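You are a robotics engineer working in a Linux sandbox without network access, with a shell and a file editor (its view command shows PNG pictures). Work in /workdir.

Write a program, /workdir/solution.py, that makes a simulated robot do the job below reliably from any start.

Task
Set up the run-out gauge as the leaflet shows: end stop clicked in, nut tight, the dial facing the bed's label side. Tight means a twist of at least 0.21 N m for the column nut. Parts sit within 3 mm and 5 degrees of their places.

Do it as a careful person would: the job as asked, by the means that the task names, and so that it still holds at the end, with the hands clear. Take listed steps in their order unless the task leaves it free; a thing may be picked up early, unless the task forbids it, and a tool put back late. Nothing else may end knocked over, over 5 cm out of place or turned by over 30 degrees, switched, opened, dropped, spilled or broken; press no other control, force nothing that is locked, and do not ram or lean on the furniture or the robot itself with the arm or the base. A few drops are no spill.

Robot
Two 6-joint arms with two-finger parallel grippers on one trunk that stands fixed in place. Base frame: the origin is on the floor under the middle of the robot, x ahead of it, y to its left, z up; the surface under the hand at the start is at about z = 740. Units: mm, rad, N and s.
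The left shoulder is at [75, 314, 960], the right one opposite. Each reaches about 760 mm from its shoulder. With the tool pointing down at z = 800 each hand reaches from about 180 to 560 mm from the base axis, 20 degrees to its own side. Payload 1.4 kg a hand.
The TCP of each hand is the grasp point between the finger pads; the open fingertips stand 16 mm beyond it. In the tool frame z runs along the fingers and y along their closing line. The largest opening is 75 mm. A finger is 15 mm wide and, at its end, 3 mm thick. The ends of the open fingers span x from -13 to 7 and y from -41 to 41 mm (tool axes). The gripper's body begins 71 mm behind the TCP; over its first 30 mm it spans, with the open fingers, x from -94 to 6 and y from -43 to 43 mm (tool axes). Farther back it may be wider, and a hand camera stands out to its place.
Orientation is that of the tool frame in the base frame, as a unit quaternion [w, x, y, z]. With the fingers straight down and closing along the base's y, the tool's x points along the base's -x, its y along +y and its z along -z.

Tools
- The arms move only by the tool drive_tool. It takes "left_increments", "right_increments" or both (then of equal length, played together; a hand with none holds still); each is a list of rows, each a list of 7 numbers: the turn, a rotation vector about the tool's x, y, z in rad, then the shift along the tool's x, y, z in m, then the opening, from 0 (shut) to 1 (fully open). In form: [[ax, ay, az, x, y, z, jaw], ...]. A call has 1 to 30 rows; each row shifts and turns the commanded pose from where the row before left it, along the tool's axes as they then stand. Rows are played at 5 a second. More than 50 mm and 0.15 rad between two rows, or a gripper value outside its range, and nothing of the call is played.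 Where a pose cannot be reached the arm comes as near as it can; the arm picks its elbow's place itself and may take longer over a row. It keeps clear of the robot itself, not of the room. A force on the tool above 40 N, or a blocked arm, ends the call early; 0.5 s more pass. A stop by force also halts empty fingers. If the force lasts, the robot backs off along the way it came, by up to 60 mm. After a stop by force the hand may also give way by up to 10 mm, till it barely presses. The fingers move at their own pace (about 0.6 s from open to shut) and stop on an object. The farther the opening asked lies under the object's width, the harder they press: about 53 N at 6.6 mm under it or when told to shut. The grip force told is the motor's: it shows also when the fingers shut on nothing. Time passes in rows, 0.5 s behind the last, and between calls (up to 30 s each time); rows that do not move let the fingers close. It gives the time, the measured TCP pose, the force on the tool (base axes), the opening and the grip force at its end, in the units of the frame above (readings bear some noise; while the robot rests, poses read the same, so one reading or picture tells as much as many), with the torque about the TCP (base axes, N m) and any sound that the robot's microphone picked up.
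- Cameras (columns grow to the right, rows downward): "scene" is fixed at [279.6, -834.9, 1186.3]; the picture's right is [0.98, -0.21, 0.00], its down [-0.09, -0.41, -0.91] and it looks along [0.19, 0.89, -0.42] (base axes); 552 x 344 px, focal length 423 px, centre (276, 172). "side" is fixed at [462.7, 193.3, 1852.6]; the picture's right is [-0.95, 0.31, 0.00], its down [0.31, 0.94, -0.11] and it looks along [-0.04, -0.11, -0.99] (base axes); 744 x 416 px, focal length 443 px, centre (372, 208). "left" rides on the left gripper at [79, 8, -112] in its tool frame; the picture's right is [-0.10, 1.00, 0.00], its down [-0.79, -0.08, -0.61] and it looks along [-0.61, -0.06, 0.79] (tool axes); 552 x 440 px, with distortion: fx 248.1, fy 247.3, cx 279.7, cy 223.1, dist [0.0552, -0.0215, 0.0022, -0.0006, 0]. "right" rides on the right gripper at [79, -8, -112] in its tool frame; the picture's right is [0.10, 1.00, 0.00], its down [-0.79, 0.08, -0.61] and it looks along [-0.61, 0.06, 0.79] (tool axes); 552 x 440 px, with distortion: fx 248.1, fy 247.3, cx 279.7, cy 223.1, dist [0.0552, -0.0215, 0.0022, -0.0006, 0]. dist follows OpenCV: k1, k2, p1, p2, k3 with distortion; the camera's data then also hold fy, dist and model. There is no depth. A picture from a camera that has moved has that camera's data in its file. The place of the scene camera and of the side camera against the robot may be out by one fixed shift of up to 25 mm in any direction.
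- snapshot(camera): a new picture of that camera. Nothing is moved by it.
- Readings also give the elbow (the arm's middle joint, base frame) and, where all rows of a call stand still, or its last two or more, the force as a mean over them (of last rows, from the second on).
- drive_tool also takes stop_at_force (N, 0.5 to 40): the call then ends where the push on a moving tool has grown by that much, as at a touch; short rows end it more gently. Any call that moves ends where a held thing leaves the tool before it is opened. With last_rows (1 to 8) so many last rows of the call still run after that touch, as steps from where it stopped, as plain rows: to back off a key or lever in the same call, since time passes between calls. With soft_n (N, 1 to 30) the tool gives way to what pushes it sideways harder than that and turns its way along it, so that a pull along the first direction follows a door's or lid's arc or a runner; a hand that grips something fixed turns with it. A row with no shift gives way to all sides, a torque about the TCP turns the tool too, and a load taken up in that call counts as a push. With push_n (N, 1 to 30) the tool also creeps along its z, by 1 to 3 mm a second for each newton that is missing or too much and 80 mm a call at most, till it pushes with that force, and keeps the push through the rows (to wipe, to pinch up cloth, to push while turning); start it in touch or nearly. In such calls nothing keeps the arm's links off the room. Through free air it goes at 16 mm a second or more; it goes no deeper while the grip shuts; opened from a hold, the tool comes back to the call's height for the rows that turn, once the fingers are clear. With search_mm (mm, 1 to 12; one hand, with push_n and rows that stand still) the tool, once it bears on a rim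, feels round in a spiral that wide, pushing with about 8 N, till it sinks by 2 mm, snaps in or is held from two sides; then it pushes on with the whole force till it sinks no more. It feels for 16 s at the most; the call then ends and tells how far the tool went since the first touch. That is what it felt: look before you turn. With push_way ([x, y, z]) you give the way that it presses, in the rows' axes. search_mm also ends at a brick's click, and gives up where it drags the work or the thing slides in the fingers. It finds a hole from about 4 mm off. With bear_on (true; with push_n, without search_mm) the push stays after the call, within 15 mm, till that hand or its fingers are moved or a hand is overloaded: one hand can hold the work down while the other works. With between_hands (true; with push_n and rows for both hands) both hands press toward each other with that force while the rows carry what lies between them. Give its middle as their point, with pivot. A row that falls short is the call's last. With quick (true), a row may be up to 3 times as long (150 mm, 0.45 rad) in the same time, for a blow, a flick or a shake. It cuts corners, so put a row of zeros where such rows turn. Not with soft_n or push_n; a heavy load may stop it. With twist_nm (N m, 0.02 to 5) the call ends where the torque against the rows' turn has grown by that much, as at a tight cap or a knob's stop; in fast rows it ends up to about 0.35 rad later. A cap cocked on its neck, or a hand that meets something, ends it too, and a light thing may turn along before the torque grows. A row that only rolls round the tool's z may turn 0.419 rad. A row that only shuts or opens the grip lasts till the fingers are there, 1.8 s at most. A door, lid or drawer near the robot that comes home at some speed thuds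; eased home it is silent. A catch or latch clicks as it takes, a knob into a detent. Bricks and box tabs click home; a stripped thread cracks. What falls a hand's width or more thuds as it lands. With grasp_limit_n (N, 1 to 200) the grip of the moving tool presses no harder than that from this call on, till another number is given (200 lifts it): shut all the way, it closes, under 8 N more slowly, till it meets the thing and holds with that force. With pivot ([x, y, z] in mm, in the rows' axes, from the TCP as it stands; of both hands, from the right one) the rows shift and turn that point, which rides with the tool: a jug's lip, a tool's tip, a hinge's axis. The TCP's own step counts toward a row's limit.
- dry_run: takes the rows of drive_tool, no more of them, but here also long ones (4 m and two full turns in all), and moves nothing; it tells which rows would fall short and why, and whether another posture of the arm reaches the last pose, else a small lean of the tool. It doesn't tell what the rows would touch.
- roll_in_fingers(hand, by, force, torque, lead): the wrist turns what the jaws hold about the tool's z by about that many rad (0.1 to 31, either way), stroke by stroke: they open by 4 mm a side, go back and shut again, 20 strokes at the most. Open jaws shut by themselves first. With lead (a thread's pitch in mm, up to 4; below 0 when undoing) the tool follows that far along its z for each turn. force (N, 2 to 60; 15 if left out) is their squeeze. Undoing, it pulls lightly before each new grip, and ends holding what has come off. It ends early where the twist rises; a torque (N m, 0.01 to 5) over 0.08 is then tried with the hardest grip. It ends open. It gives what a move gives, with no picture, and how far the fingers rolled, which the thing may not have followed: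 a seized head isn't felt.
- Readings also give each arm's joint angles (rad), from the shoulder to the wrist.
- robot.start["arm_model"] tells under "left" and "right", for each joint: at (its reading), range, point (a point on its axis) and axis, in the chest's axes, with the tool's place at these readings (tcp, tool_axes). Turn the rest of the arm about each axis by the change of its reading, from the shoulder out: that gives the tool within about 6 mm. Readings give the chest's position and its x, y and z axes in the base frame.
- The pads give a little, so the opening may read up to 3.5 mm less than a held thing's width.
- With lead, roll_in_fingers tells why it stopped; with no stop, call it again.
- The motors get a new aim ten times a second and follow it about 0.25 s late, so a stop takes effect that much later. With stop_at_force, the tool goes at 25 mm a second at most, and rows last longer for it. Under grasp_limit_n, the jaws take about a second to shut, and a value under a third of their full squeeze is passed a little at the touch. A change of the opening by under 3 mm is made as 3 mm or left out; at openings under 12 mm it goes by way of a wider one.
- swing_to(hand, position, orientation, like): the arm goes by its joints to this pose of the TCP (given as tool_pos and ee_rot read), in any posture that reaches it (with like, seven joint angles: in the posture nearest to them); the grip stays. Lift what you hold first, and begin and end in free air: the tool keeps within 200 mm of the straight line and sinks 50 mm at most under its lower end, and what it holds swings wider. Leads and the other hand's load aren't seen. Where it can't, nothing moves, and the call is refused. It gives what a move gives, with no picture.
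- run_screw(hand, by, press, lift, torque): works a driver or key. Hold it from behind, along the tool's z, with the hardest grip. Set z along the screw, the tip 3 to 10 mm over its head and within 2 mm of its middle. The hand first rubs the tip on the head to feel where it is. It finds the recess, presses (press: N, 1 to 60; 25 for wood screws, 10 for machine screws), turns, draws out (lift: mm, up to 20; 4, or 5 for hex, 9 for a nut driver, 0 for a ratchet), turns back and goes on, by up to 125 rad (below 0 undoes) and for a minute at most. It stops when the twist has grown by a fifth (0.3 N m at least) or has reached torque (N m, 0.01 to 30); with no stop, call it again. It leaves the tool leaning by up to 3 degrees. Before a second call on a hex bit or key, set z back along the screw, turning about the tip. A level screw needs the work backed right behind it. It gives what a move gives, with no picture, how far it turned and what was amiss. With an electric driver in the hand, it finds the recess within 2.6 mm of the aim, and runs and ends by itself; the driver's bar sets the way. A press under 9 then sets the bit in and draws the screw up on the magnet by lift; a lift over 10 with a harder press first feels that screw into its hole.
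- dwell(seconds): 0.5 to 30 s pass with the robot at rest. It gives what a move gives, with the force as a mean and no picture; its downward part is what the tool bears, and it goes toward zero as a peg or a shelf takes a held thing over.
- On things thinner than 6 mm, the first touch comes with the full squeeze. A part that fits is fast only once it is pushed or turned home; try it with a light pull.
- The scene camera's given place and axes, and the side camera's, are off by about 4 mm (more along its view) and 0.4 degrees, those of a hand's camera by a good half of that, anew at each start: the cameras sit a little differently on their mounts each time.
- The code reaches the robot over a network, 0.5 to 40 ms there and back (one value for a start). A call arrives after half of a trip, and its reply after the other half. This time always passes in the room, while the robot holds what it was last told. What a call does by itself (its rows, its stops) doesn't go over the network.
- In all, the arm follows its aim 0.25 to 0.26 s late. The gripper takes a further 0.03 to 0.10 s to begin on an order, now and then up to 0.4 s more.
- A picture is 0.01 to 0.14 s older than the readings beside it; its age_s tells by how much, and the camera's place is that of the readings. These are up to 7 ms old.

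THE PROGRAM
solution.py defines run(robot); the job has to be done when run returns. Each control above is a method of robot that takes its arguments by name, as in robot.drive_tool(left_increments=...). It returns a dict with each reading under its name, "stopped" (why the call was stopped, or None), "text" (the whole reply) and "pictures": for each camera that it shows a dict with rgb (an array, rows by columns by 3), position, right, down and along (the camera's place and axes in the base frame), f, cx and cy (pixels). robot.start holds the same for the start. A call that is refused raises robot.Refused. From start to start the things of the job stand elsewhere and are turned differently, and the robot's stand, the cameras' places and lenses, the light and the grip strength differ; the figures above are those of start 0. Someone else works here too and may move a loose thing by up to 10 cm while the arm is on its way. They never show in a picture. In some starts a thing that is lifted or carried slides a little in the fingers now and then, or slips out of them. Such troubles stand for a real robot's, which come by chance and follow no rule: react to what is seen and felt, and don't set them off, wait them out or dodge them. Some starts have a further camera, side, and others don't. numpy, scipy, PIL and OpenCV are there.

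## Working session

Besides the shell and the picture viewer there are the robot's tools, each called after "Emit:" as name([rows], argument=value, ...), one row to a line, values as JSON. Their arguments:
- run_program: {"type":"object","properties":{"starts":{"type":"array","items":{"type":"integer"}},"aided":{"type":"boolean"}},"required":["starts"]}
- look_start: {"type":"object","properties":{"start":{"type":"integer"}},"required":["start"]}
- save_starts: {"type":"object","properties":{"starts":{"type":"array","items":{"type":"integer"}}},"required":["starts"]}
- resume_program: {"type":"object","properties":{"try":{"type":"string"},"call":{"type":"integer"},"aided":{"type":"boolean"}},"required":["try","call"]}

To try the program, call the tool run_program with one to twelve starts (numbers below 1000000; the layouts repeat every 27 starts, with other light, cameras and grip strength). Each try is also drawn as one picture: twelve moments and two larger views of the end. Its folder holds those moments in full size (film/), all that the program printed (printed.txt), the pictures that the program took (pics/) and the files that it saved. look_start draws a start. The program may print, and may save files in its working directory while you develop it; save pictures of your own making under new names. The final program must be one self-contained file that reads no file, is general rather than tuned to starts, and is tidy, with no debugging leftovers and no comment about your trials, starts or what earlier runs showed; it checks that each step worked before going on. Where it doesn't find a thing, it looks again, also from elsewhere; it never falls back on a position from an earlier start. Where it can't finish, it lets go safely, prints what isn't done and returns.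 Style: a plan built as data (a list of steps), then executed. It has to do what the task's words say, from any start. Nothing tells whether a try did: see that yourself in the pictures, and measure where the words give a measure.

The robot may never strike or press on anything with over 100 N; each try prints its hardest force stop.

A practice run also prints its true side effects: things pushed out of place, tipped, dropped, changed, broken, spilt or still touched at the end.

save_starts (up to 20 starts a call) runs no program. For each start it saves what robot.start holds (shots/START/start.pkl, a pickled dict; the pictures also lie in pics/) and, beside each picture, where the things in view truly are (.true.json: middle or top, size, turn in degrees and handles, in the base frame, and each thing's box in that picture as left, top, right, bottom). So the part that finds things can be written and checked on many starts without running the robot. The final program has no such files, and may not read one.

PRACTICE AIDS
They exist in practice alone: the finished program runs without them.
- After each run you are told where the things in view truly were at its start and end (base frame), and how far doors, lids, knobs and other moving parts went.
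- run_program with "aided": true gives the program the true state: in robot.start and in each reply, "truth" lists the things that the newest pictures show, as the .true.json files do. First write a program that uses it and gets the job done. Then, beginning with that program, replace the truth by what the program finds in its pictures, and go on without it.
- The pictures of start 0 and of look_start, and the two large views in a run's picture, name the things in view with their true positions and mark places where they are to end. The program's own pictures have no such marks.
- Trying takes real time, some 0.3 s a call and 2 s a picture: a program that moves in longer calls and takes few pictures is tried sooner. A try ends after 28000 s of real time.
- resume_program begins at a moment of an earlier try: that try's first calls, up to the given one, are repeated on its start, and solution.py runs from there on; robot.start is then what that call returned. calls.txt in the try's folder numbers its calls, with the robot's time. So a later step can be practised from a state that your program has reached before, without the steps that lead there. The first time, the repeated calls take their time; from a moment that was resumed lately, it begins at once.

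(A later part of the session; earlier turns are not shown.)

```bash
cd /workdir && cat src/a_geom.py src/b_shape.py
```

```text
"""Sets up the run-out gauge: stands, rollers, end stop, column, bar, dial arm, nut and dial.

Every part has a solid model.  The hand cameras fit these models to the edges in their pictures, and
one Kalman filter holds the parts' poses together with the errors of both arms.  A planner picks the
hand and the grip for each part, with a set-down or a hand-over where one grip will not do.
Lengths are in mm, angles in rad, poses are 4 x 4 matrices.
"""
from dataclasses import dataclass, field
from functools import lru_cache
from itertools import islice, product

import cv2
import numpy as np
from scipy.spatial import ConvexHull
from scipy.spatial.transform import Rotation

DEG = np.pi / 180
X, Y, Z = np.eye(3)
HERE = np.eye(4)
TABLE = 740.


class Trouble(Exception):
    """A step did not go as it should."""


# ---------------------------------------------------------------------------------------------- poses

def unit(v):
    return v / np.linalg.norm(v, axis=-1, keepdims=True)


def skew(v):
    return np.array([[0, -v[2], v[1]], [v[2], 0, -v[0]], [-v[1], v[0], 0.]])


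def pose(R=np.eye(3), p=(0, 0, 0)):
    R, p = np.asarray(R, float), np.asarray(p, float)
    M = np.zeros(np.broadcast_shapes(R.shape[:-2], p.shape[:-1]) + (4, 4))
    M[..., :3, :3], M[..., :3, 3], M[..., 3, 3] = R, p, 1
    return M


def shift(x=0, y=0, z=0):
    return pose(p=np.stack(np.broadcast_arrays(x, y, z), -1))


def turn(axis, angle):
    K, a = skew(axis), np.asarray(angle, float)[..., None, None]
    return pose(np.eye(3) + np.sin(a) * K + (1 - np.cos(a)) * (K @ K))


def spins(axis, count):
    return turn(axis, np.arange(count) * 2 * np.pi / count)


def combine(*sets):
    """All products of one pose from each set."""
    M = HERE[None]
    for N in sets:
        M = (M[:, None] @ np.reshape(N, (-1, 4, 4))).reshape(-1, 4, 4)
    return M


def apply(M, points):
    return points @ np.swapaxes(M[..., :3, :3], -1, -2) + M[..., None, :3, 3]


def inverse(M):
    R = np.swapaxes(M[..., :3, :3], -1, -2)
    return pose(R, -(R @ M[..., :3, 3:])[..., 0])


def from_vector(x):
    """The pose with shift x[:3] and rotation vector x[3:]."""
    return pose(cv2.Rodrigues(np.array(x[3:], float))[0], x[:3])


def to_vector(M):
    return np.r_[M[:3, 3], Rotation.from_matrix(M[:3, :3]).as_rotvec()]


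def adjoint(M):
    R = M[:3, :3]
    return np.block([[R, skew(M[:3, 3]) @ R], [np.zeros((3, 3)), R]])


def apart(A, B):
    """Distance and angle between two poses."""
    x = to_vector(inverse(A) @ B)
    return np.linalg.norm(x[:3]), np.linalg.norm(x[3:])


def between(A, B, count):
    """Poses on the straight way from A (left out) to B."""
    x = to_vector(inverse(A) @ B)
    return np.array([A @ from_vector(x * k / count) for k in range(1, count + 1)])


def spread(*sd):
    """Covariance of a pose from deviations in mm (three) and degrees (three)."""
    return np.diag((np.array(sd) * [1, 1, 1, DEG, DEG, DEG]) ** 2)


# ----------------------------------------------------------------------------------------- kinematics

DOWN = turn(Y, np.pi)
WRIST = np.array([-44, 0, -166.3, 1])
UPPER_ARM, FOREARM, FOREARM_BEND = 264, np.hypot(245, 60), np.arctan2(60, 245)
JOINT_LOW = np.array([-2.58, -1.53, 0.52, -1.53, 0.04, -2.05])
JOINT_HIGH = np.array([3.01, 2.05, 3.05, 1.53, 3.10, 2.05])


def link_frames(side, q):
    """Frames of the six links and of the tool, from the arm's foot; side is 1 (right) or -1 (left)."""
    q = np.moveaxis(q, -1, 0)
    steps = [turn(Z, side * q[0]), shift(20) @ turn(Y, q[1]), shift(z=UPPER_ARM) @ turn(Y, q[2] - np.pi / 2),
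             shift(245, 0, 60) @ turn(Y, q[3] - np.pi / 2), shift(z=-74) @ turn(X, side * (np.pi / 2 - q[4])),
             turn(Z, -side * q[5]), shift(WRIST[0], 0, WRIST[2]) @ DOWN]
    frames = steps[:1]
    for step in steps[1:]:
        frames.append(frames[-1] @ step)
    return frames


def solve_joints(side, tool):
    """Joint angles for tool poses given from the arm's foot; out of reach the arm is stretched."""
    w = tool @ WRIST
    heading = np.arctan2(w[..., 1], w[..., 0])
    E = turn(Z, -heading) @ tool @ DOWN
    pitch = np.arctan2(E[..., 0, 2], E[..., 2, 2])
    r, z = np.hypot(w[..., 0], w[..., 1]) - 20 + 74 * np.sin(pitch), w[..., 2] + 74 * np.cos(pitch)
    bend = np.arccos(np.clip((r * r + z * z - UPPER_ARM ** 2 - FOREARM ** 2) / (2 * UPPER_ARM * FOREARM), -1, 1))
    shoulder = np.arctan2(r, z) - np.arctan2(FOREARM * np.sin(bend), UPPER_ARM + FOREARM * np.cos(bend))
    elbow = bend + FOREARM_BEND
    return np.stack([side * heading, shoulder, elbow, pitch - shoulder - elbow + np.pi,
                     np.pi / 2 + side * np.arcsin(np.clip(E[..., 1, 2], -1, 1)),
                     -side * np.arctan2(E[..., 1, 0], E[..., 1, 1])], -1)


def joint_axes(side, frames):
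    """The joints' axes as twists, one a column."""
    axes = [side * frames[0][:3, 2], *(F[:3, 1] for F in frames[1:4]), -side * frames[4][:3, 0],
            -side * frames[5][:3, 2]]
    return np.vstack([np.cross([F[:3, 3] for F in frames[:6]], axes).T, np.transpose(axes)])


LINK_MASSES = ((1, 1.3, (0, 0, 132)), (2, 1., (125, 0, 55)), (3, .45, (0, 0, -55)), (4, .4, (0, 0, -35)),
               (6, .7, (-40, 0, -90)))


def gravity_torques(side, q):
    frames = link_frames(side, q)
    axes, torques = joint_axes(side, frames), np.zeros(6)
    for link, mass, centre in LINK_MASSES:
        weight, at = -Z * mass * 9.81, (frames[link] @ [*centre, 1])[:3]
        torques[:link + 1] += (np.r_[weight, np.cross(at, weight)] @ axes)[:link + 1] / 1000
    return torques


# --------------------------------------------------------------------------------------------- shapes

def outline(width, length, radius, step):
    """Points and outward normals round a rectangle with round corners."""
    points, normals = [], []
    for quarter in range(4):
        a, b = ((width, length), (length, width))[quarter % 2]
        R = turn(Z, quarter * np.pi / 2)[:3, :3]
        count = int((b - 2 * radius) / step + .4)
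        for t in (np.arange(count) + .5) / max(count, 1) - .5:
            points.append(R @ [a / 2, t * (b - 2 * radius), 0])
            normals.append(R[:, 0])
        count = int(2 * radius / step + .6)
        for t in (np.arange(count) + .5) / max(count, 1) * np.pi / 2:
            normals.append(R @ [np.cos(t), np.sin(t), 0])
            points.append(normals[-1] * radius + R @ [a / 2 - radius, b / 2 - radius, 0])
    return np.array(points), np.array(normals)


class Shape:
    """A union of convex solids, with sample points on the edges that a camera can see."""

    def __init__(self, step=1.5):
        self.step, self.solids, self.corners = step, [], []
        self.edges = np.zeros((0, 10))   # point, normals of its two faces, 1 for a drawn line
        self.rounds = np.zeros((0, 13))  # point on an axis, the axis, radius, the quarter that is round

    def _edge(self, M, points, first, second, drawn=False):
        normals = [np.broadcast_to(n, points.shape) @ M[:3, :3].T for n in (first, second)]
        self.edges = np.r_[self.edges, np.c_[apply(M, points), *normals, np.full(len(points), drawn)]]

    def hull(self, points):
        planes = ConvexHull(points).equations
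        self.solids.append(planes[np.unique(planes.round(3), axis=0, return_index=True)[1]])
        self.corners.append(np.array(points, float))
        return self

    def block(self, width, length, z0, z1, radius=0, x=0, y=0, frame=HERE, foot=True):
        M = frame @ shift(x, y)
        points, normals = outline(width, length, radius, self.step)
        self._edge(M, points + z1 * Z, normals, Z)
        if foot:
            self._edge(M, points + z0 * Z, normals, -Z)
        count, ring = max(1, int((z1 - z0) / self.step + .4)), []
        heights = (z0 + (np.arange(count) + .5) / count * (z1 - z0))[:, None] * Z
        for i, j in product((1, -1), repeat=2):
            corner = np.array([i * (width / 2 - radius), j * (length / 2 - radius), 0])
            if radius:
                row = np.r_[M[:3, 2], radius, i * M[:3, 0], j * M[:3, 1]]
                self.rounds = np.r_[self.rounds, np.c_[apply(M, corner + heights), np.tile(row, (count, 1))]]
            else:
                self._edge(M, corner + heights, i * X, j * Y)
            ring += [corner + radius * np.array([i * np.cos(a), j * np.sin(a), 0])
                     for a in np.linspace(0, np.pi / 2, 3 + int(radius / 5))]
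        return self.hull(apply(M, np.r_[ring + z0 * Z, ring + z1 * Z]))

    def rod(self, diameter, z0, z1, **where):
        return self.block(diameter, diameter, z0, z1, diameter / 2, **where)

    def mark(self, width, length, z, radius=0, x=0, y=0, frame=HERE):
        """The rim of a hole or a label on a face that looks along z."""
        points, normals = outline(width, length, radius, self.step * .75)
        self._edge(frame @ shift(x, y), points + z * Z, -normals, Z, True)
        return self

    def wire(self, points, facing):
        """An outline seen from the given side."""
        for a, b in zip(np.array(points), np.array(points[1:])):
            count = int(np.linalg.norm(b - a) / self.step) + 1
            along = a + (b - a) * (np.arange(count)[:, None] + .5) / count
            side = unit(np.cross(b - a, facing))
            self._edge(HERE, along, side, np.cross(side, unit(b - a)), True)
        return self

    def done(self):
        """Packs the solids and drops the edges that lie inside a face or inside the body."""
        most = max(map(len, self.solids))
        self.planes = np.array([np.resize(solid, (most, 4)) for solid in self.solids], 'f4')
        corners = np.vstack(self.corners)
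        self.low, self.high = corners.min(0), corners.max(0)
        self.centre, self.radius = (self.low + self.high) / 2, np.linalg.norm(self.high - self.low) / 2
        points, first, second = self.edges[:, :3], self.edges[:, 3:6], self.edges[:, 6:9]
        a, b, both = (self.gap(points + .7 * (i * first + j * second)) < 0 for i, j in ((1, -1), (-1, 1), (1, 1)))
        self.edges = self.edges[(self.edges[:, 9] > 0) | ((a != b) == both)]
        return self

    def _heights(self, points):
        """Heights of the points over all planes: solids by planes by points."""
        return self.planes[..., :3] @ points.T.astype('f4') + self.planes[..., 3:]

    def gap(self, points):
        """A lower bound on the points' distance from the shape; negative inside."""
        return self._heights(points).max(1).min(0)

    def hides(self, eye, points, grow):
        """Whether the shape, grown a little, stands between the eye and the points."""
        a, b = self._heights(eye[None]) - grow, self._heights(points) - grow
        t = a / np.where(np.abs(a - b) < 1e-6, 1e-6, a - b)
        enter, leave = np.where(a >= b, t, 0).max(1), np.where(a < b, t, 1).min(1)
        return (np.maximum(enter, 0) < np.minimum(leave, 1)).any(0)

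    def contour(self, eye):
        """Points and tangents of the edges and outlines that face the eye."""
        e, r = self.edges, self.rounds
        sight = unit(eye - e[:, :3])
        first, second = (e[:, 3:6] * sight).sum(1), (e[:, 6:9] * sight).sum(1)
        faces = np.where(e[:, 9] > 0, second > .12, np.maximum(first, second) > .03)
        points, tangents = [e[faces, :3]], [np.cross(e[faces, 3:6], e[faces, 6:9])]
        axis, radius = r[:, 3:6], r[:, 6:7]
        sight = eye - r[:, :3]
        sight -= (sight * axis).sum(1, keepdims=True) * axis
        far = np.maximum(np.linalg.norm(sight, axis=1, keepdims=True), radius * 1.01)
        for sign in (1, -1):
            n = (radius * sight + sign * np.sqrt(far ** 2 - radius ** 2) * np.cross(axis, sight)) / far ** 2
            on = ((n * r[:, 7:10]).sum(1) >= 0) & ((n * r[:, 10:13]).sum(1) > 0)
            points.append((r[:, :3] + radius * n)[on])
            tangents.append(axis[on])
        return np.vstack(points), np.vstack(tangents)

    @lru_cache(None)
    def skin(self, step):
        """Points spread over the surface, the corners among them."""
        points = list(self.corners)
        for corners in self.corners:
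            for triangle in corners[ConvexHull(corners).simplices]:
                n = int(2 * np.ptp(triangle, axis=0).max() / step) + 1
                i, j = np.nonzero(np.add.outer(np.arange(n + 1), np.arange(n + 1)) <= n)
                points.append(np.c_[i, j, n - i - j] @ triangle / n)
        points = np.vstack(points)
        points = points[self.gap(points) > -.1]
        return points[np.unique(np.round(points / step), axis=0, return_index=True)[1]]


# ---------------------------------------------------------------------------------------- the gripper

PAD = np.array([-.5, 0, 9])   # the point of the finger pads that is set on a part
FULL_OPENING = 75.
FINGER_SLICES = ((16, -4, 0, 2.8), (6, -14.8, .3, 4.5), (-10, -27.6, .8, 7.4), (-26, -41, 1.3, 15),
                 (-34, -62, 1.5, 26), (-38, -94, 1.6, 34), (-54, -94, 2, 34))   # z, far x, inner y, outer y


def finger_shape(side):
    shape = Shape(1.5)
    slices = [[(x, side * y, z) for x in (far, 7) for y in (inner, outer)] for z, far, inner, outer in FINGER_SLICES]
    for upper, lower in zip(slices, slices[1:]):
        shape.hull(upper + lower)
    outer = ((3.1, 14), (5.6, 0), (6.85, -8), (9.5, -16), (19.6, -40))
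    inner = ((-5.9, 14), (-14.75, 6), (-21.6, -2), (-40, -26))
    shape.wire([(7, side * y, z) for y, z in outer], X)
    shape.wire([(x, side * (16 - z) * .03, z) for x, z in inner], -side * Y)
    return shape.wire([(5, 0, 16), (-2, 0, 16)], -side * Y).done()


def box(*sides):
    return list(product(*sides))


FINGERS = {side: finger_shape(side) for side in (1, -1)}
PALM = Shape(9).hull(box((-95, 7), (-50, 50), (-78, -52))).rod(58, -200, -78, x=-44).done()
CAMERA = Shape().hull(box((64, 106), (-25, 25), (-145, -100))).hull(box((-16, 80), (-8, 8), (-126, -108))).done()
LINKS = {1: Shape().hull(box((-38, 38), (-42, 42), (-35, 300))).done(),
         2: Shape().hull(box((-35, 35), (-38, 38), (-35, 35)) + box((30, 280), (-36, 36), (28, 95))).done(),
         3: Shape().hull(box((-45, 62), (-36, 36), (-105, 0))).done()}
TRUNK = Shape().hull(box((-250, 125), (-420, 420), (0, 945))).done()


def opening_for(width):
    return min(width + 16, FULL_OPENING)


@lru_cache(None)
def hand_balls(opening):
    """The hand as balls (x, y, z, radius) in the tool frame; they grow away from the fingertips."""
    parts = [PALM.skin(20), CAMERA.skin(16)]
    for side, finger in FINGERS.items():
        fine, coarse = finger.skin(5), finger.skin(13)
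        parts.append(np.r_[fine[fine[:, 2] > -2], coarse[coarse[:, 2] <= -2]] + side * opening / 2 * Y)
    points = np.vstack(parts)
    return np.c_[points, np.clip(-.1 * points[:, 2], 0, 6)]


# ------------------------------------------------------------------------------------------ the parts

FLIP = spins(Y, 2)
ALONG_X = turn(Y, np.pi / 2)
BED_TOP, SOCKET_TOP, BAR_Y = 18, 46, -22


def notched_walls(shape, length, notches, floor):
    """Two walls with notches for the rollers' axles."""
    ends = [-length / 2] + [y + side * 4.4 for y in notches for side in (-1, 1)] + [length / 2]
    for x in (-10.4, 10.4):
        shape.block(6.1, length, 9, floor, x=x)
        for a, b in zip(ends[::2], ends[1::2]):
            shape.block(6.1, b - a, floor - 1, 41, x=x, y=(a + b) / 2)
    return shape


def bed_shape():
    shape = Shape(2.5).block(290, 124, 1, BED_TOP - .4, 5.3)
    shape.step = 1.5
    shape.block(34, 34, BED_TOP - 1, SOCKET_TOP - .6, 3.3, y=36, foot=False).mark(14.1, 14.1, SOCKET_TOP - .6, y=36)
    for x, y in product((-75, 75), (-19, 19)):
        shape.rod(7.9, BED_TOP - 1, 27.5, x=x, y=BAR_Y + y, foot=False)
    shape.mark(10.1, 10.1, BED_TOP - .4, 5.05, x=-128.5, y=BAR_Y)
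    return shape.mark(56.5, 13.3, BED_TOP - .4, y=-51.7)


def stand_shape():
    shape = notched_walls(Shape().block(26.9, 57.2, .5, 15.3), 57.2, (-16.5, 16.5), 31)
    return shape.mark(8, 8, 15.3, 4, y=-19).mark(8, 8, 15.3, 4, y=19)


def rest_shape():
    shape = Shape(2).block(156.5, 44, 1, 5.5, 2.8)
    for x in (-68, 68):
        shape.block(12, 42, 4, 20, x=x).block(12, 16.4, 19, 26, x=x, y=-12.8).block(12, 16.4, 19, 26, x=x, y=12.8)
    return shape


def dial_shape():
    case = shift(z=34) @ turn(X, np.pi / 2)
    shape = Shape().rod(55.6, -8.5, 8.5, frame=case).mark(51, 51, 8.5, 25.5, frame=case)
    return shape.rod(15, 0, 8).rod(8, -21.5, 1).rod(4.2, -38, -20)


@dataclass
class Grip:
    """A way to take a part: where the pads go, the axis they close along, and how poor a hold it is."""
    centres: list
    axis: np.ndarray
    width: float
    cost: float = 0


@dataclass(eq=False)
class Kind:
    """A kind of thing: its model, its colours, and the ways it can be gripped and can lie."""
    name: str
    shape: Shape
    colours: tuple
    grips: tuple = ()
    symmetry: np.ndarray = field(default_factory=lambda: HERE[None])
    stands: tuple = (HERE,)   # orientations in which it may be set down on the table
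    falls: tuple = ()         # further orientations in which it may come to lie
    marks: tuple = ()         # colours, each with points where it shows
    twins: tuple = ()         # turns after which it looks nearly the same
    telltale: tuple = ()      # two corners of the box in which those looks differ

    def __post_init__(self):
        self.shape.done()
        self.stands, self.falls = ([self.resting(M) for M in poses] for poses in (self.stands, self.falls))
        tools, self.widths, self.costs = np.zeros((0, 4, 4)), np.zeros(0), np.zeros(0)
        for grip in self.grips:
            across = unit(np.cross(grip.axis, Z if abs(grip.axis[2]) < .9 else Y))
            frame = pose(np.c_[across, grip.axis, np.cross(across, grip.axis)])
            for tool in combine(pose(p=grip.centres), frame, spins(Z, 2), spins(Y, 36), pose(p=-PAD)):
                if not (np.abs(self.symmetry[:, None] @ tool - tools).max((2, 3)) < .01).any():
                    tools = np.r_[tools, [tool]]
                    self.widths, self.costs = np.r_[self.widths, grip.width], np.r_[self.costs, grip.cost]
        usable = np.array([self.shape.gap(apply(tool, hand_balls(opening_for(width))[:, :3])).min() > 2.5
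                           and self.shape.gap(apply(tool, hand_balls(width)[:, :3])).min() > -.8
                           for tool, width in zip(tools, self.widths)], bool)
        self.tools, self.widths, self.costs = tools[usable], self.widths[usable], self.costs[usable]

    def distance(self, A, B):
        """How far the corners of the part's box lie apart at two poses, symmetry allowed for."""
        corners = np.array(box(*zip(self.shape.low, self.shape.high)))
        return np.linalg.norm(apply(A @ self.symmetry, corners) - apply(B, corners), axis=-1).max(-1).min()

    def resting(self, M):
        """The orientation M, lowered on to the table."""
        low = apply(M, np.vstack(self.shape.corners))[:, 2].min()
        return shift(z=TABLE - (0 if 0 <= low <= 1 else low)) @ M


def heights(*zs):
    return [(0, 0, z) for z in zs]


BED = Kind('bed', bed_shape(), ('teal',), marks=(('white', box(range(-26, 27, 4), (-56, -47.5), [18.5])),))
RACK = Kind('roller rack', notched_walls(Shape(2).block(60, 184, 1, 11.7, 4.7), 176, (-69, -23, 23, 69), 31),
            ('cream',), symmetry=spins(Z, 2))
REST = Kind('bar rest', rest_shape(), ('cream',), symmetry=spins(Z, 2))
HOLDER = Kind('holder', Shape(2.5).block(168, 56, 1, 41.6, 4.6).mark(7.3, 7.3, 41.6, 3.65, x=54.4), ('cream',),
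              marks=(('brass', box([-62], [0], range(50, 96, 5))),))
STAND = Kind('roller stand', stand_shape(), ('blue',),
             (Grip(heights(21), X, 27), Grip(heights(12), Y, 58, 1.5)), spins(Z, 2),
             falls=(ALONG_X, turn(X, np.pi / 2), turn(X, np.pi)))
ROLLER = Kind('roller', Shape().rod(32, -7, 7).rod(7.8, -20, 20), ('steel',),
              (Grip(heights(0), Z, 40), Grip([(13, 0, 0)], Z, 14, 1), Grip(heights(0), X, 32, 1)),
              combine(FLIP, spins(Z, 36)), (), (ALONG_X, turn(Y, 47 * DEG)))
STOP = Kind('end stop', Shape().rod(14.7, 0, 57.7).rod(9.6, -12, 1), ('brass',),
            (Grip(heights(30, 48), X, 15), Grip(heights(14), X, 15, .3)), spins(Z, 24), (), (ALONG_X,))
COLUMN = Kind('column', Shape().block(18.8, 18.8, 0, 48.3).block(13.4, 13.4, -27, 1).block(11.9, 11.9, 47, 60)
              .rod(6.5, 59, 79), ('dark',), (Grip(heights(14, 34), X, 19),), spins(Z, 4), (), (ALONG_X,))
BAR = Kind('test bar', Shape(2.5).rod(9, -120, 120), ('steel',),
           (Grip(heights(0), X, 9), Grip(heights(32), X, 9, .5)), combine(FLIP, spins(Z, 24)), (), (ALONG_X,))
DIAL_ARM = Kind('dial arm', Shape().block(26, 86, .7, 13.7, 5.5).mark(12.1, 12.1, 13.7, y=29)
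                .mark(8, 8, 13.7, 4, y=-29), ('orange',),
                (Grip([(0, 0, 12)], X, 26), Grip([(0, -24, 12), (0, 24, 12)], X, 26, .7)),
                twins=spins(Z, 2), telltale=((-8, -37, 0), (8, 37, 15)))
NUT = Kind('column nut', Shape().rod(27.8, .7, 13.8).mark(8.4, 8.4, 13.8, 4.2), ('brass',),
           (Grip(heights(12), X, 28),), spins(Z, 24))
DIAL = Kind('dial', dial_shape(), ('white', 'dark'),
            (Grip([(0, -3, 34), (0, 3, 34)], X, 55),
             *(Grip([(0, -3, 34), (0, 3, 34)], turn(Y, a * DEG)[:3, 0], 55, .4) for a in (-50, -25, 25, 50)),
             Grip([(0, 0, 34), (-12, 0, 42), (12, 0, 42)], Y, 18, .4)),
            stands=(turn(X, np.pi / 2), turn(X, -np.pi / 2)),
            twins=combine(shift(z=34), spins(Y, 36), shift(z=-34)), telltale=((-8, -8, -40), (8, 8, 6)),
            marks=(('white', box((-9, 0, 9), [-9.5], (25, 34, 43))), ('dark', box((-9, 0, 9), [9.5], (25, 34, 43)))))
```

```bash
cd /workdir && cat src/c_vision.py
```

```text
# --------------------------------------------------------------------------------------------- vision

COLOURS = {   # bounds on brightness, red over green and blue over green, as logarithms against the table
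    'teal': ((-1.3, -.05), (-.7, -.1), (-.2, .12)),
    'blue': ((-2., .4), (-2., -.15), (.22, 2.)),
    'orange': ((-1.5, .5), (.5, 2.), (-3., -.3)),
    'brass': ((-1., .7), (.08, .5), (-3., -.42)),
    'cream': ((-.3, 1.), (-.02, .2), (-.4, -.075)),
    'white': ((.22, 2.), (-.1, .2), (-.25, .1)),
    'dark': ((-4., -.5), (-.12, .3), (-.3, .25)),
    'steel': ((-.6, 1.), (.035, .25), (-.25, .05)),
}


class View:
    """A picture and its lens."""

    def __init__(self, picture):
        self.image = picture['rgb'].astype('f4')
        self.f = np.array([picture['f'], picture.get('fy', picture['f'])])
        self.centre = np.array([picture['cx'], picture['cy']])
        self.lens = np.array(picture.get('dist', np.zeros(5)), float)
        self.size = np.array(self.image.shape[1::-1])
        self._fields = None

    def project(self, points):
        p = np.clip(points[..., :2] / np.maximum(points[..., 2:], 5), -1.6, 1.6)
        x, y, k = p[..., 0], p[..., 1], self.lens
        r = x * x + y * y
        scale = 1 + r * (k[0] + r * k[1])
        return np.stack([x * scale + 2 * k[2] * x * y + k[3] * (r + 2 * x * x),
                         y * scale + k[2] * (r + 2 * y * y) + 2 * k[3] * x * y], -1) * self.f + self.centre

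    def shows(self, points):
        pixels = self.project(points)
        return (points[..., 2] > 20) & ((pixels > 3) & (pixels < self.size - 4)).all(-1)

    def motion(self, M, points):
        """How the pixels of a body's points move with its pose M: points by 2 by 6."""
        Q = apply(M, points)
        J = np.stack([self.project(Q + .05 * d) - self.project(Q - .05 * d) for d in M[:3, :3].T], -1) * 10
        return np.concatenate([J, np.cross(points[:, None], J)], -1)

    def normals(self, M, points, tangents):
        """Pixels of edge points, the edges' normals there, and their pixels per mm."""
        pixels = self.project(apply(M, points))
        along = self.project(apply(M, points + .1 * tangents)) - pixels
        length = np.maximum(np.linalg.norm(along, axis=1), 1e-9)
        return pixels, along[:, ::-1] * [1, -1] / length[:, None], length * 10

    @staticmethod
    def read(image, pixels, method=cv2.INTER_LINEAR):
        return cv2.remap(image, pixels.astype('f4'), None, method, borderMode=cv2.BORDER_REPLICATE)

    def nearest_edges(self, pixels, normals, reach, sigma):
        """Offsets along the normals to the likeliest colour steps, and how clear each step is."""
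        t, along = np.arange(-reach - 2, reach + 2.1, .5), normals[:, ::-1] * [-1, 1]
        line = pixels[:, None] + normals[:, None] * t[:, None]
        profile = sum(self.read(self.image, line + k * along[:, None], cv2.INTER_CUBIC) for k in (-1.5, -.5, .5, 1.5))
        step = (profile[:, 3:-1] - profile[:, 1:-3]) / 8 + (profile[:, 4:] - profile[:, :-4]) / 16
        grey = step.mean(-1)
        step = np.sqrt(grey ** 2 + 1.5 * ((step - grey[..., None]) ** 2).sum(-1))
        a, b, c = step[:, :-2], step[:, 1:-1], step[:, 2:]
        offsets = t[3:-3] + np.clip(.25 * (a - c) / np.minimum(a - 2 * b + c, -1e-6), -.5, .5)
        b = np.where((b >= a) & (b > c) & (b > 2), b, 0)
        best = np.arange(len(b)), (b / (b + 12) * np.exp(-.5 * (offsets / max(1.5 * sigma, 1)) ** 2)).argmax(1)
        return offsets[best], b[best] ** 2 / (b[best] ** 2 + 4 ** 2)

    def edge_field(self, blur):
        """Thin edges as vectors of twice their angle, blurred."""
        if self._fields is None:
            image = cv2.GaussianBlur(self.image, (0, 0), .7)
            grey = image.mean(-1, keepdims=True)
            image = np.dstack([grey, 1.2 * (image - grey)])
            gx, gy = cv2.Sobel(image, -1, 1, 0) / 8, cv2.Sobel(image, -1, 0, 1) / 8
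            field = np.dstack([(gx * gx - gy * gy).sum(-1), 2 * (gx * gy).sum(-1)])
            power = np.linalg.norm(field, axis=-1) + 1e-6
            ridge = np.maximum(np.sqrt(power) - cv2.GaussianBlur(np.sqrt(power), (0, 0), 2), 0) ** 2
            field *= (ridge / (ridge + 4) / power)[..., None]
            self._fields = {s: cv2.GaussianBlur(field, (0, 0), s) * float(np.hypot(1, s)) for s in (.7, 1.5, 3)}
        return self._fields[blur]

    def coloured(self, names, table):
        """1 where the picture has one of the named colours, given the table's colour."""
        r, g, b = np.moveaxis(np.log((cv2.GaussianBlur(self.image, (0, 0), .8) + 4) / (table + 4)), -1, 0)
        tones = np.dstack([g, r - g, b - g])
        bounds = [np.transpose(COLOURS[name]) for name in names]
        return np.any([((tones > low) & (tones < high)).all(-1) for low, high in bounds], 0).astype('f4')

    def erase(self, mask, shape, M):
        """Clears a shape's silhouette in a mask."""
        for corners in shape.corners:
            Q = apply(M, corners)
            if Q[:, 2].min() > 20:
                cv2.fillConvexPoly(mask, cv2.convexHull(self.project(Q).round().astype('i4')), 0)


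def unhidden(points, blockers):
    """Which points (camera frame) no blocker hides; a blocker is a shape, its pose and a margin."""
    free, rays = np.ones(len(points), bool), unit(points)
    for shape, M, grow in blockers:
        centre = M[:3, :3] @ shape.centre + M[:3, 3]
        ahead = rays @ centre
        near = np.flatnonzero(free & (centre @ centre - np.maximum(ahead, 0) ** 2 < (shape.radius + 5) ** 2))
        if len(near):
            back = inverse(M)
            free[near] = ~shape.hides(back[:3, 3], apply(back, points[near]), grow)
    return free


def visible_edges(view, shape, M, blockers, rng):
    """Edge points and tangents that the view should show, their weights, and their share of all."""
    eye = inverse(M)[:3, 3]
    points, tangents = shape.contour(eye)
    scale = view.normals(M, points, tangents)[2]
    weights = np.minimum(scale * shape.step / 1.5, 1) * (scale * np.linalg.norm(eye - points, axis=1) > .25 * view.f[0])
    keep = np.flatnonzero(rng.random(len(points)) < weights * min(1, 700 / (weights.sum() + 1)))
    keep = keep[~shape.hides(eye, points[keep], -.35)]
    Q = apply(M, points[keep])
    shown = view.shows(Q) & unhidden(Q, blockers)
    return points[keep[shown]], tangents[keep[shown]], shown.sum() / max(len(keep), 1)


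def search(view, M, points, tangents, cov, rng):
    """The change of pose, drawn from cov, that best lays the edge points on the picture's edges."""
    some = rng.permutation(len(points))[:200]
    pixels, n, _ = view.normals(M, points[some], tangents[some])
    wanted = np.c_[n[:, 0] ** 2 - n[:, 1] ** 2, 2 * n[:, 0] * n[:, 1]].astype('f4').ravel() / len(n)
    values, vectors = np.linalg.eigh(cov)
    modes = vectors * np.sqrt(np.maximum(values, 0))
    moves = (view.motion(M, points[some]) @ modes).reshape(-1, 6)
    _, sizes, order = np.linalg.svd(moves, full_matrices=False)
    sizes = sizes / np.sqrt(len(n)) + 1e-9
    moves, modes = (moves @ order.T).astype('f4'), modes @ order.T
    z = rng.standard_normal((int(np.clip(40 * np.prod(np.maximum(sizes, 1)), 200, 3000)), 6)) * 1.2 * (sizes > .4)
    z[0] = 0
    for blur, jitter, keep in ((3, 0, 30), (3, 2, 25), (1.5, 1.5, 20), (1.5, 1, 15), (.7, .7, 10), (.7, .4, 1)):
        if jitter:
            z = np.r_[z, np.repeat(z, 12, 0) + rng.standard_normal((12 * len(z), 6)) * np.minimum(jitter / sizes, .5)]
        found = view.read(view.edge_field(blur), (z.astype('f4') @ moves.T).reshape(len(z), -1, 2) + pixels.astype('f4'))
        z = z[np.argsort(.004 * (z * z).sum(1) - found.reshape(len(z), -1) @ wanted)[:keep]]
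    return modes @ z[0]


@dataclass
class Fit:
    """A pose in the camera's frame, with the curvature and the slope of the evidence for it."""
    pose: np.ndarray
    weight: np.ndarray
    pull: np.ndarray
    found: float   # share of the expected edges that were found, in the worst direction
    shown: float   # share of the edges that nothing hides
    points: np.ndarray
    trust: np.ndarray

    def evidence(self, low, high):
        """How much the edges within a box speak for this pose."""
        return (self.trust - .15)[((self.points > low) & (self.points < high)).all(1)].sum()


def fit(view, shape, prior, cov, blockers, rng):
    """Fits a shape near a prior pose to the view; None if too little of it is in sight."""
    M = prior
    points, tangents, shown = visible_edges(view, shape, M, blockers, rng)
    if len(points) >= 20:
        J = view.motion(M, points)
        if np.einsum('nij,jk,nik->n', J, cov, J).mean() > .8:
            M = M @ from_vector(search(view, M, points, tangents, cov, rng))
            points, tangents, shown = visible_edges(view, shape, M, blockers, rng)
    if len(points) < 20:
        return None
    for reach, sigma in ((3, 1.3), (2.5, 1.), (2, .8), (2, .7), (2, .7)):
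        pixels, normals, _ = view.normals(M, points, tangents)
        offsets, clear = view.nearest_edges(pixels, normals, reach, sigma)
        trust = clear / (1 + (offsets / sigma) ** 2) ** 2
        J = np.einsum('ni,nij->nj', normals, view.motion(M, points))
        w = trust / (.3 ** 2 * (1 + trust.sum() / 40))
        weight, pull, gone = J.T @ (J * w[:, None]), J.T @ (w * offsets), to_vector(inverse(prior) @ M)
        step = np.linalg.solve(np.eye(6) + cov @ weight, cov @ (pull + weight @ gone)) - gone
        M, pull = M @ from_vector(step), pull - weight @ step
    floor, trust = 4 * np.eye(2), clear / (1 + offsets ** 4)
    found = np.linalg.solve(normals.T @ normals + floor, normals.T @ (normals * trust[:, None]) + floor * trust.mean())
    return Fit(M, weight, pull, np.linalg.eigvals(found).real.min(), shown, points, trust)
```

```bash
cd /workdir && cat src/d_cell.py
```

```text
# ------------------------------------------------------------------------------- what is known, and how well

class Filter:
    """A Kalman filter over the errors of its members: arms, cameras and things."""

    def __init__(self):
        self.members, self.cov = [], np.zeros((0, 0))

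    def join(self, member, cov):
        size = len(self.cov)
        self.cov = np.pad(self.cov, (0, len(cov)))
        self.cov[size:, size:] = cov
        self.members.append(member)
        return slice(size, len(self.cov))

    def link(self, frame, base):
        """The pose of a frame in a base frame (None for the room), and how it moves with the errors."""
        motion = frame.motion() - (base.motion() if base else 0)
        return (inverse(base.pose) if base else HERE) @ frame.pose, adjoint(inverse(frame.pose)) @ motion

    def doubt(self, frame, base):
        A = self.link(frame, base)[1]
        return A @ self.cov @ A.T

    def learn(self, frame, base, measured, weight, pull=np.zeros(6)):
        """Takes in evidence on the pose of a frame in a base frame."""
        total = np.zeros(len(self.cov))
        for _ in range(3):
            M, A = self.link(frame, base)
            PA = self.cov @ A.T
            gain = PA @ np.linalg.inv(np.eye(6) + weight @ A @ PA)
            step = gain @ (pull + weight @ (to_vector(inverse(M) @ measured) + A @ total)) - total
            total += step
            for member in self.members:
                member.correct(step[member.slot])
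            if np.abs(A @ step * [1, 1, 1, 200, 200, 200]).max() < 1:
                break
        self.cov -= gain @ weight @ PA.T
        self.cov = (self.cov + self.cov.T) / 2


class Frame:
    """Something with an uncertain pose on a parent: a frame, an arm's tool, or None for the room."""

    def __init__(self, belief, parent, local, cov):
        self.belief, self.parent, self.local = belief, parent, local
        self.slot = belief.join(self, cov)

    @property
    def pose(self):
        return self.parent.pose @ self.local if self.parent else self.local

    def motion(self):
        J = self.parent.motion() if self.parent else np.zeros((6, len(self.belief.cov)))
        J[:, self.slot] += adjoint(self.pose)
        return J

    def correct(self, step):
        self.local = self.local @ from_vector(step)

    def loosen(self, cov):
        self.belief.cov[self.slot, self.slot] += cov

    def attach(self, parent):
        """Changes the parent and keeps the pose."""
        self.local, A = self.belief.link(self, parent)
        self.parent, cov = parent, self.belief.cov
        cov[self.slot] = A @ cov
        cov[:, self.slot] = cov @ A.T

    def move(self, M):
        """Moves the frame by M, given in its own axes."""
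        A, cov = adjoint(inverse(M)), self.belief.cov
        self.local = self.local @ M
        cov[self.slot] = A @ cov[self.slot]
        cov[:, self.slot] = cov[:, self.slot] @ A.T

    def put(self, parent, local, cov):
        """Forgets what was known of the pose."""
        self.parent, self.local = parent, local
        self.belief.cov[self.slot] = self.belief.cov[:, self.slot] = 0
        self.loosen(cov)


class Thing(Frame):
    def __init__(self, belief, kind, parent=None, local=HERE, cov=np.zeros((6, 6))):
        super().__init__(belief, parent, local, cov)
        self.kind, self.shape = kind, kind.shape
        self.lost, self.fell, self.fitted = parent is None, False, False
        self.score, self.hints = 0, []   # its best fit so far, and places where it may have been glimpsed

    @property
    def known(self):
        return not self.lost and (not isinstance(self.parent, Thing) or self.parent.known)

    @property
    def middle(self):
        return (self.pose @ [*self.shape.centre, 1])[:3]

    def cov_in_room(self, *sd, at=None):
        """A covariance given along the room's axes, about the thing's middle, in the thing's frame."""
        A = adjoint(pose((self.pose if at is None else at)[:3, :3].T, self.shape.centre))
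        return A @ spread(*sd) @ A.T


class Arm:
    """An arm: its readings, the errors between them and its true pose, and its commands."""
    OFFSET, SAG, LASH, DRIFT, FOOT = (slice(6 * k, 6 * k + 6) for k in range(5))
    ERRORS = np.r_[np.zeros(6), np.array([0, .04, .05, .3, .4, 0, -.1, -.02, 0, 0, -.06, -.06]) * DEG, np.zeros(12)]
    DRIFT_SD = np.array([.08, .06, .06, .14, .14, .16]) * DEG
    ERROR_SD = np.r_[np.array([1, 1, 1, 2.5, 3, 3.5, 0, .05, .05, .3, .4, .4, .08, .04, .04, .08, .08, .08]) * DEG,
                     DRIFT_SD, 8, 8, 6, .7 * DEG, .7 * DEG, 0]
    FRICTION = np.array([.21, .45, .33, .23, .28, .28]) * DEG

    def __init__(self, cell, name, side):
        self.cell, self.name, self.side = cell, name, side
        self.held, self.width = None, 0   # the thing in the fingers and its width between them
        start = cell.robot.start
        self.foot = shift(*start['arm_model'][name]['point'][0][:2]) @ pose(p=start['chest position'])
        self.errors, self.lash, self.angles, self.jaw = self.ERRORS.copy(), np.zeros(6), None, 1.
        self.slot = cell.belief.join(self, np.diag(self.ERROR_SD ** 2))
        self.read(start)
        self.aim = self.angles
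        picture = start['pictures'][name]
        U, _, V = np.linalg.svd(np.transpose([picture['right'], picture['down'], picture['along']]))
        mount = inverse(self.foot @ link_frames(side, self.angles)[-1]) @ pose(U @ V, picture['position'])
        self.camera = Frame(cell.belief, self, mount, spread(2, 2.2, 3, .3, .3, .3))
        self.table_colour = None

    def read(self, reply):
        """Takes the readings of a reply; the small errors are drawn anew as the joints move."""
        tool = link_frames(self.side, np.delete(reply[f'{self.name}_joint angles'], 2))[-1]
        tool[:3, 3] = reply[f'{self.name}_tool_pos'] - self.foot[:3, 3]
        angles = solve_joints(self.side, tool)
        moved = np.zeros(6) if self.angles is None else angles - self.angles
        if np.abs(moved).max() > .003:
            self.lash = np.clip(self.lash + moved / (.12 * DEG), -1, 1)
            kept = .97 * np.exp(-np.abs(moved).sum() / 1.5)
            drift, cov = np.arange(self.slot.start, self.slot.stop)[self.DRIFT], self.cell.belief.cov
            self.errors[self.DRIFT] *= kept
            cov[drift] *= kept
            cov[:, drift] *= kept
            cov[drift, drift] += (1 - kept ** 2) * self.DRIFT_SD ** 2
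        self.angles, self.torques = angles, gravity_torques(self.side, angles)
        self.opening = reply[f'{self.name}_grip_width']
        self.correct(0)

    def correct(self, step):
        self.errors += step
        self.base = self.foot @ from_vector(self.errors[self.FOOT])
        self.joints = self.angles + self.joint_errors(self.torques)
        self.frames = [self.base @ F for F in link_frames(self.side, self.joints)]
        self.pose = self.frames[-1]

    def joint_errors(self, torques):
        e = self.errors
        return e[self.OFFSET] + e[self.SAG] * torques + e[self.LASH] * self.lash + e[self.DRIFT]

    def motion(self):
        J, axes = np.zeros((6, len(self.cell.belief.cov))), joint_axes(self.side, self.frames)
        J[:, self.slot] = np.hstack([axes, axes * self.torques, axes * self.lash, axes, adjoint(self.base)])
        return J

    def solve(self, tools):
        return solve_joints(self.side, inverse(self.base) @ tools)

    def strain(self, tools):
        """A cost that grows toward the joints' limits; infinite for tool poses out of reach."""
        angles = self.solve(tools) - self.errors[self.OFFSET]
        room = np.minimum(angles - JOINT_LOW, JOINT_HIGH - angles)
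        return np.where(room.min(-1) > .08, (.05 / np.maximum(room, .01)).sum(-1), np.inf)

    def solids(self):
        """The arm's shapes with their poses."""
        return hand_solids(self.pose, self.opening) + [(shape, self.frames[k]) for k, shape in LINKS.items()]

    def follow(self, path, free=True, **options):
        """Plays true joint angles, one set a row, with each command led by the joint's friction."""
        lead, last, rows = self.aim - self.angles, self.angles, []
        for joints in path:
            angles = joints - self.joint_errors(gravity_torques(self.side, joints))
            lead, last = np.clip(lead + 8 * (angles - last), -self.FRICTION, self.FRICTION), angles
            rows.append(self.row_to(angles + lead))
        reply = self.play(rows, **options)
        self.aim += (1 if reply['stopped'] else .7 * free) * (self.angles + lead - self.aim)
        return reply

    def row_to(self, aim):
        before, after = link_frames(self.side, np.array([self.aim, aim]))[-1]
        step, self.aim = to_vector(inverse(before) @ after), aim
        return [*step[3:], *step[:3] / 1000]

    def play(self, rows, **options):
        for first in range(0, len(rows), 30):
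            chunk = [[*map(float, row), self.jaw] for row in rows[first:first + 30]]
            reply = self.cell.robot.drive_tool(**{f'{self.name}_increments': chunk}, **options)
            for arm in self.cell.arms:
                arm.read(reply)
            if reply['stopped']:
                break
        return reply

    def relax(self):
        """Takes the load off whatever the hand presses on."""
        return self.play([self.row_to(self.angles)])

    def cov_of_held(self, *sd):
        """A covariance given along the tool's axes, about the pads, in the frame of the held thing."""
        A = adjoint(inverse(self.held.local) @ pose(p=PAD))
        return A @ spread(*sd) @ A.T

    def set_opening(self, opening, **options):
        self.jaw = float(np.clip(opening / FULL_OPENING, 0, 1))
        return self.play([np.zeros(6)] * 2, **options)


def hand_solids(tool, opening):
    fingers = [(finger, tool @ shift(y=side * opening / 2)) for side, finger in FINGERS.items()]
    return fingers + [(PALM, tool), (CAMERA, tool)]


ZONE = np.array([[140, -540], [800, 640]])   # the part of the table that the arms can reach
SEEN, FOUND, SURE = .48, .57, .8             # shares of a thing's edges: to follow it, to find it, to look no further


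class Cell:
    """The robot, the things, and the pictures that tie them together."""

    def __init__(self, robot):
        self.robot, self.belief, self.rng = robot, Filter(), np.random.default_rng(0)
        self.arms, self.things = [], []
        self.floor = 130   # the hands keep this high over the table until it has been surveyed
        self.occupied = np.zeros((0, 2))
        self.field = self.fence = ConvexHull(box((-100, 470), (-470, 560))).equations
        for name, side in (('left', -1), ('right', 1)):
            self.arms.append(Arm(self, name, side))

    def add(self, kind, *where):
        self.things.append(Thing(self.belief, kind, *where))
        return self.things[-1]

    def fence_in(self):
        """Notes the patch of table that the things stand on; beyond it stands what is not part of the job."""
        corners = [apply(t.pose, np.vstack(t.shape.corners))[:, :2] for t in self.things if t.known]
        hull = ConvexHull(np.vstack([self.occupied, *corners]))
        self.occupied, self.field = hull.points[hull.vertices], hull.equations
        self.fence = ConvexHull(np.r_[self.occupied, box((-100, 230), (-470, 560))]).equations
        self.floor = 0

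    def other(self, arm):
        return self.arms[arm is self.arms[0]]

    def blockers(self, camera, arm, but):
        """What may hide things from an arm's camera at the given pose."""
        solids = [(t.shape, t.pose, -.3) for t in self.things if t.known and t is not but]
        solids += [(shape, M, .8) for shape, M in hand_solids(camera @ inverse(arm.camera.local), arm.opening)[:3]]
        solids += [(shape, M, 1.5) for shape, M in self.other(arm).solids()]
        back = inverse(camera)
        return [(shape, back @ M, grow) for shape, M, grow in solids]

    def snapshot(self, arm):
        return View(self.robot.snapshot(camera=arm.name)['pictures'][arm.name])

    def take_in(self, arm, frame, shape, result, offset=HERE):
        """Gives a fit to the filter, less the certainty that blur and shading do not allow."""
        eye = inverse(result.pose)[:3, 3]
        far = np.linalg.norm(eye - shape.centre)
        sight = (eye - shape.centre) / far
        blur = .05 + far / 1800
        floor = np.diag([blur ** 2] * 3 + [(.001 + blur / shape.radius) ** 2] * 3)
        floor[:3, :3] += np.outer(sight, sight) * (far * blur / shape.radius) ** 2
        A = adjoint(pose(p=shape.centre))
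        soften = adjoint(inverse(offset)).T @ np.linalg.inv(np.eye(6) + result.weight @ A @ floor @ A.T)
        self.belief.learn(frame, arm.camera, result.pose @ inverse(offset),
                          soften @ result.weight @ adjoint(inverse(offset)), soften @ result.pull)

    def check_mount(self, arm, view):
        """Fits the fingers' outlines, which tells how the camera sits on the hand."""
        for finger, offset in 2 * hand_solids(HERE, arm.opening)[:2] if arm.opening > 20 and not arm.held else ():
            A = adjoint(inverse(offset))
            result = fit(view, finger, inverse(arm.camera.local) @ offset,
                         A @ self.belief.doubt(arm, arm.camera) @ A.T, [], self.rng)
            if result and result.found > .6:
                self.take_in(arm, arm, finger, result, offset)

    def match(self, arm, view, thing, extra=0):
        """Fits a thing near its believed pose, or as much further off as extra allows."""
        M, A = self.belief.link(thing, arm.camera)
        cov = A @ self.belief.cov @ A.T + spread(.15, .15, .15, .15, .15, .15) + extra
        return fit(view, thing.shape, M, cov, self.blockers(arm.camera.pose, arm, thing), self.rng)

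    def observe(self, arm, view=None, last=(), within=380):
        """Updates all things that an arm's camera shows well; returns the fits by thing."""
        view, fits, eye = view or self.snapshot(arm), {}, arm.camera.pose[:3, 3]
        far = {t: np.linalg.norm(t.middle - eye) for t in self.things if t.known}
        for thing in sorted(far, key=lambda t: (t in last, far[t] / t.shape.radius)):
            if thing in last or far[thing] < min(within, 14 * thing.shape.radius) + thing.shape.radius:
                fits[thing] = result = self.match(arm, view, thing)
                if result and result.found > SEEN and (result.shown > .3 or thing in last):
                    self.take_in(arm, thing, thing.shape, result)
                    thing.score = max(thing.score, result.found * (result.shown > .7))
        return fits

    def table_grid(self, arm, view, step, height=0):
        """Points over the table that the view shows, and their pixels."""
        x, y = np.meshgrid(*(np.arange(low, high, step) for low, high in ZONE.T))
        points = np.c_[x.ravel(), y.ravel(), np.full(x.size, TABLE + height)]
        Q = apply(inverse(arm.camera.pose), points)
        shown = view.shows(Q) & (np.linalg.norm(Q, axis=1) < 620)
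        return points[shown], Q[shown]

    def learn_table_colour(self, arm, view):
        """Takes the commonest colour where the table should be, if it is a grey."""
        points, Q = self.table_grid(arm, view, 14)
        Q = Q[(points[:, 0] > 280) & unhidden(Q, self.blockers(arm.camera.pose, arm, None))]
        if len(Q) > 100:
            colours = view.read(cv2.blur(view.image, (3, 3)), view.project(Q)[None])[0]
            tones = np.log(colours + 4) @ np.array([[0, 1, 0], [4, -4, 0], [0, -4, 4]]).T
            alike = np.abs(tones[:, None] - tones[::4]).max(-1) < .15
            arm.table_colour = np.median(colours[alike[:, alike.sum(0).argmax()]], 0)

    def guesses(self, arm, view, thing, mask):
        """Poses of a thing on the table whose outline best covers the mask, best first."""
        shape, back, found = thing.shape, inverse(arm.camera.pose), []
        inside = shape.skin(shape.radius / 3)
        inside = shape.centre + .9 * (inside[self.rng.permutation(len(inside))[:40]] - shape.centre)
        step = np.clip(shape.radius / 6, 3.5, 9)
        for rest in thing.kind.stands + (thing.kind.falls if thing.fell else []):
            body = apply(rest, np.vstack(shape.corners))
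            middle = (body.min(0) + body.max(0)) / 2
            spots, Q = self.table_grid(arm, view, step, middle[2] - TABLE)
            if not len(Q):
                continue
            near = cv2.blur(mask, (9, 9))[tuple(view.project(Q).astype(int).T[::-1])] > .15
            spots = self.rng.permutation(spots[near])[:1500]
            if not len(spots):
                continue
            ring = outline(*np.ptp(body, axis=0)[:2] + 14, 7, shape.radius / 5)[0] + [0, 0, TABLE - middle[2]]
            yaws = spins(Z, 36 if shape.radius > 40 else 24) @ pose(p=-middle) @ rest
            for yaw in yaws:
                marks = np.r_[apply(yaw, inside), apply(yaw @ inverse(rest) @ pose(p=middle), ring)]
                values = view.read(mask, view.project(apply(back, spots)[:, None] + marks @ back[:3, :3].T))
                scores = values[:, :len(inside)].mean(1) - .7 * values[:, len(inside):].mean(1)
                found += [(scores[k], pose(p=spots[k]) @ yaw) for k in np.argsort(-scores)[:12]]
        chosen = []
        for score, M in sorted(found, key=lambda entry: -entry[0]):
            if score < .3 or len(chosen) == 10:
                break
            if all(thing.kind.distance(M, N) > .35 * shape.radius for _, N in chosen):
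                chosen.append((score, M))
        return chosen, step

    def find(self, arm, view, thing):
        """Looks for a thing all over the table in one view; where it is known, only a better match counts."""
        kind, back, best = thing.kind, inverse(arm.camera.pose), (0, None, None)
        mask, others = view.coloured(kind.colours, arm.table_colour), self.blockers(arm.camera.pose, arm, None)
        for shape, M, _ in others:
            view.erase(mask, shape, M)
        guesses, step = self.guesses(arm, view, thing, mask)
        for score, M in guesses:
            if thing.known and np.linalg.norm(apply(M, kind.shape.centre[None]) - thing.middle) < kind.shape.radius:
                continue
            blockers = others + [(t.shape, back @ M @ t.local, -.3) for t in self.things if t.parent is thing]
            A = adjoint(inverse(M)) @ arm.camera.motion()
            cov = A @ self.belief.cov @ A.T + thing.cov_in_room(100, 100, .1, .1, .1, 6, at=M)
            J = view.motion(back @ M, kind.shape.centre[None])[0]
            cov -= cov @ J.T @ np.linalg.solve(J @ cov @ J.T + np.eye(2) * (.7 * step) ** 2, J @ cov)
            result = fit(view, kind.shape, back @ M, cov, blockers, self.rng)
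            if result:
                thing.hints.append((score + result.found, apply(M, kind.shape.centre[None])[0]))
                if result.shown > .55 and self.colours_agree(arm, view, kind, result.pose, blockers):
                    best = max(best, (result.found + .3 * score, M, result), key=lambda entry: entry[0])
        _, M, result = best
        if result and result.found > max(FOUND, (thing.score + .05) * thing.known):
            found = arm.camera.pose @ result.pose
            lean = found[:3, :3] @ M[:3, :3].T
            level = pose(p=[*found[:2, 3], M[2, 3]]) @ turn(Z, np.arctan2(lean[1, 0], lean[0, 0])) @ pose(M[:3, :3])
            thing.put(None, level, thing.cov_in_room(100, 100, .15, .1, .1, 30, at=level))
            thing.lost, thing.score, thing.hints = False, result.found, []
            self.take_in(arm, thing, thing.shape, result)
            self.tell_from_twins(arm, view, thing)

    def tell_from_twins(self, arm, view, thing):
        """Turns a thing on the table to whichever of its look-alike poses fits the view best."""
        M, blockers = inverse(arm.camera.pose) @ thing.pose, self.blockers(arm.camera.pose, arm, thing)
        cov = thing.cov_in_room(1, 1, .3, .3, .3, 5)
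        fits = [fit(view, thing.shape, M @ twin, cov, blockers, self.rng) for twin in thing.kind.twins]
        scores = [result.evidence(*thing.kind.telltale) if result else 0 for result in fits]
        if fits and max(scores) > 1.3 * max(scores[0], 0) + 1:
            thing.move(thing.kind.twins[np.argmax(scores)])
            thing.loosen(thing.cov_in_room(3, 3, 0, 0, 0, 10))
            self.take_in(arm, thing, thing.shape, fits[np.argmax(scores)])

    def scan(self, arm):
        """Takes a picture, updates what is known, and looks in it for what is lost."""
        view = self.snapshot(arm)
        self.check_mount(arm, view)
        self.observe(arm, view, within=520)
        self.learn_table_colour(arm, view)
        for thing in sorted(self.things, key=lambda t: not t.lost) if arm.table_colour is not None else ():
            if thing.lost or (thing.parent is None and thing.score < SURE):
                self.find(arm, view, thing)

    @staticmethod
    def colours_agree(arm, view, kind, M, blockers):
        """Whether the marks that tell a thing's ends or faces apart have their colours, and some are in sight."""
        votes, eye = [], inverse(M)[:3, 3]
        for colour, points in kind.marks:
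            points = np.array(points, float)
            Q = apply(M, points)
            Q = Q[view.shows(Q) & unhidden(Q, blockers) & ~kind.shape.hides(eye, points, 0)]
            if len(Q):
                votes.append(view.read(view.coloured([colour], arm.table_colour), view.project(Q)[None]).mean() > .3)
        return not kind.marks or (bool(votes) and all(votes))
```

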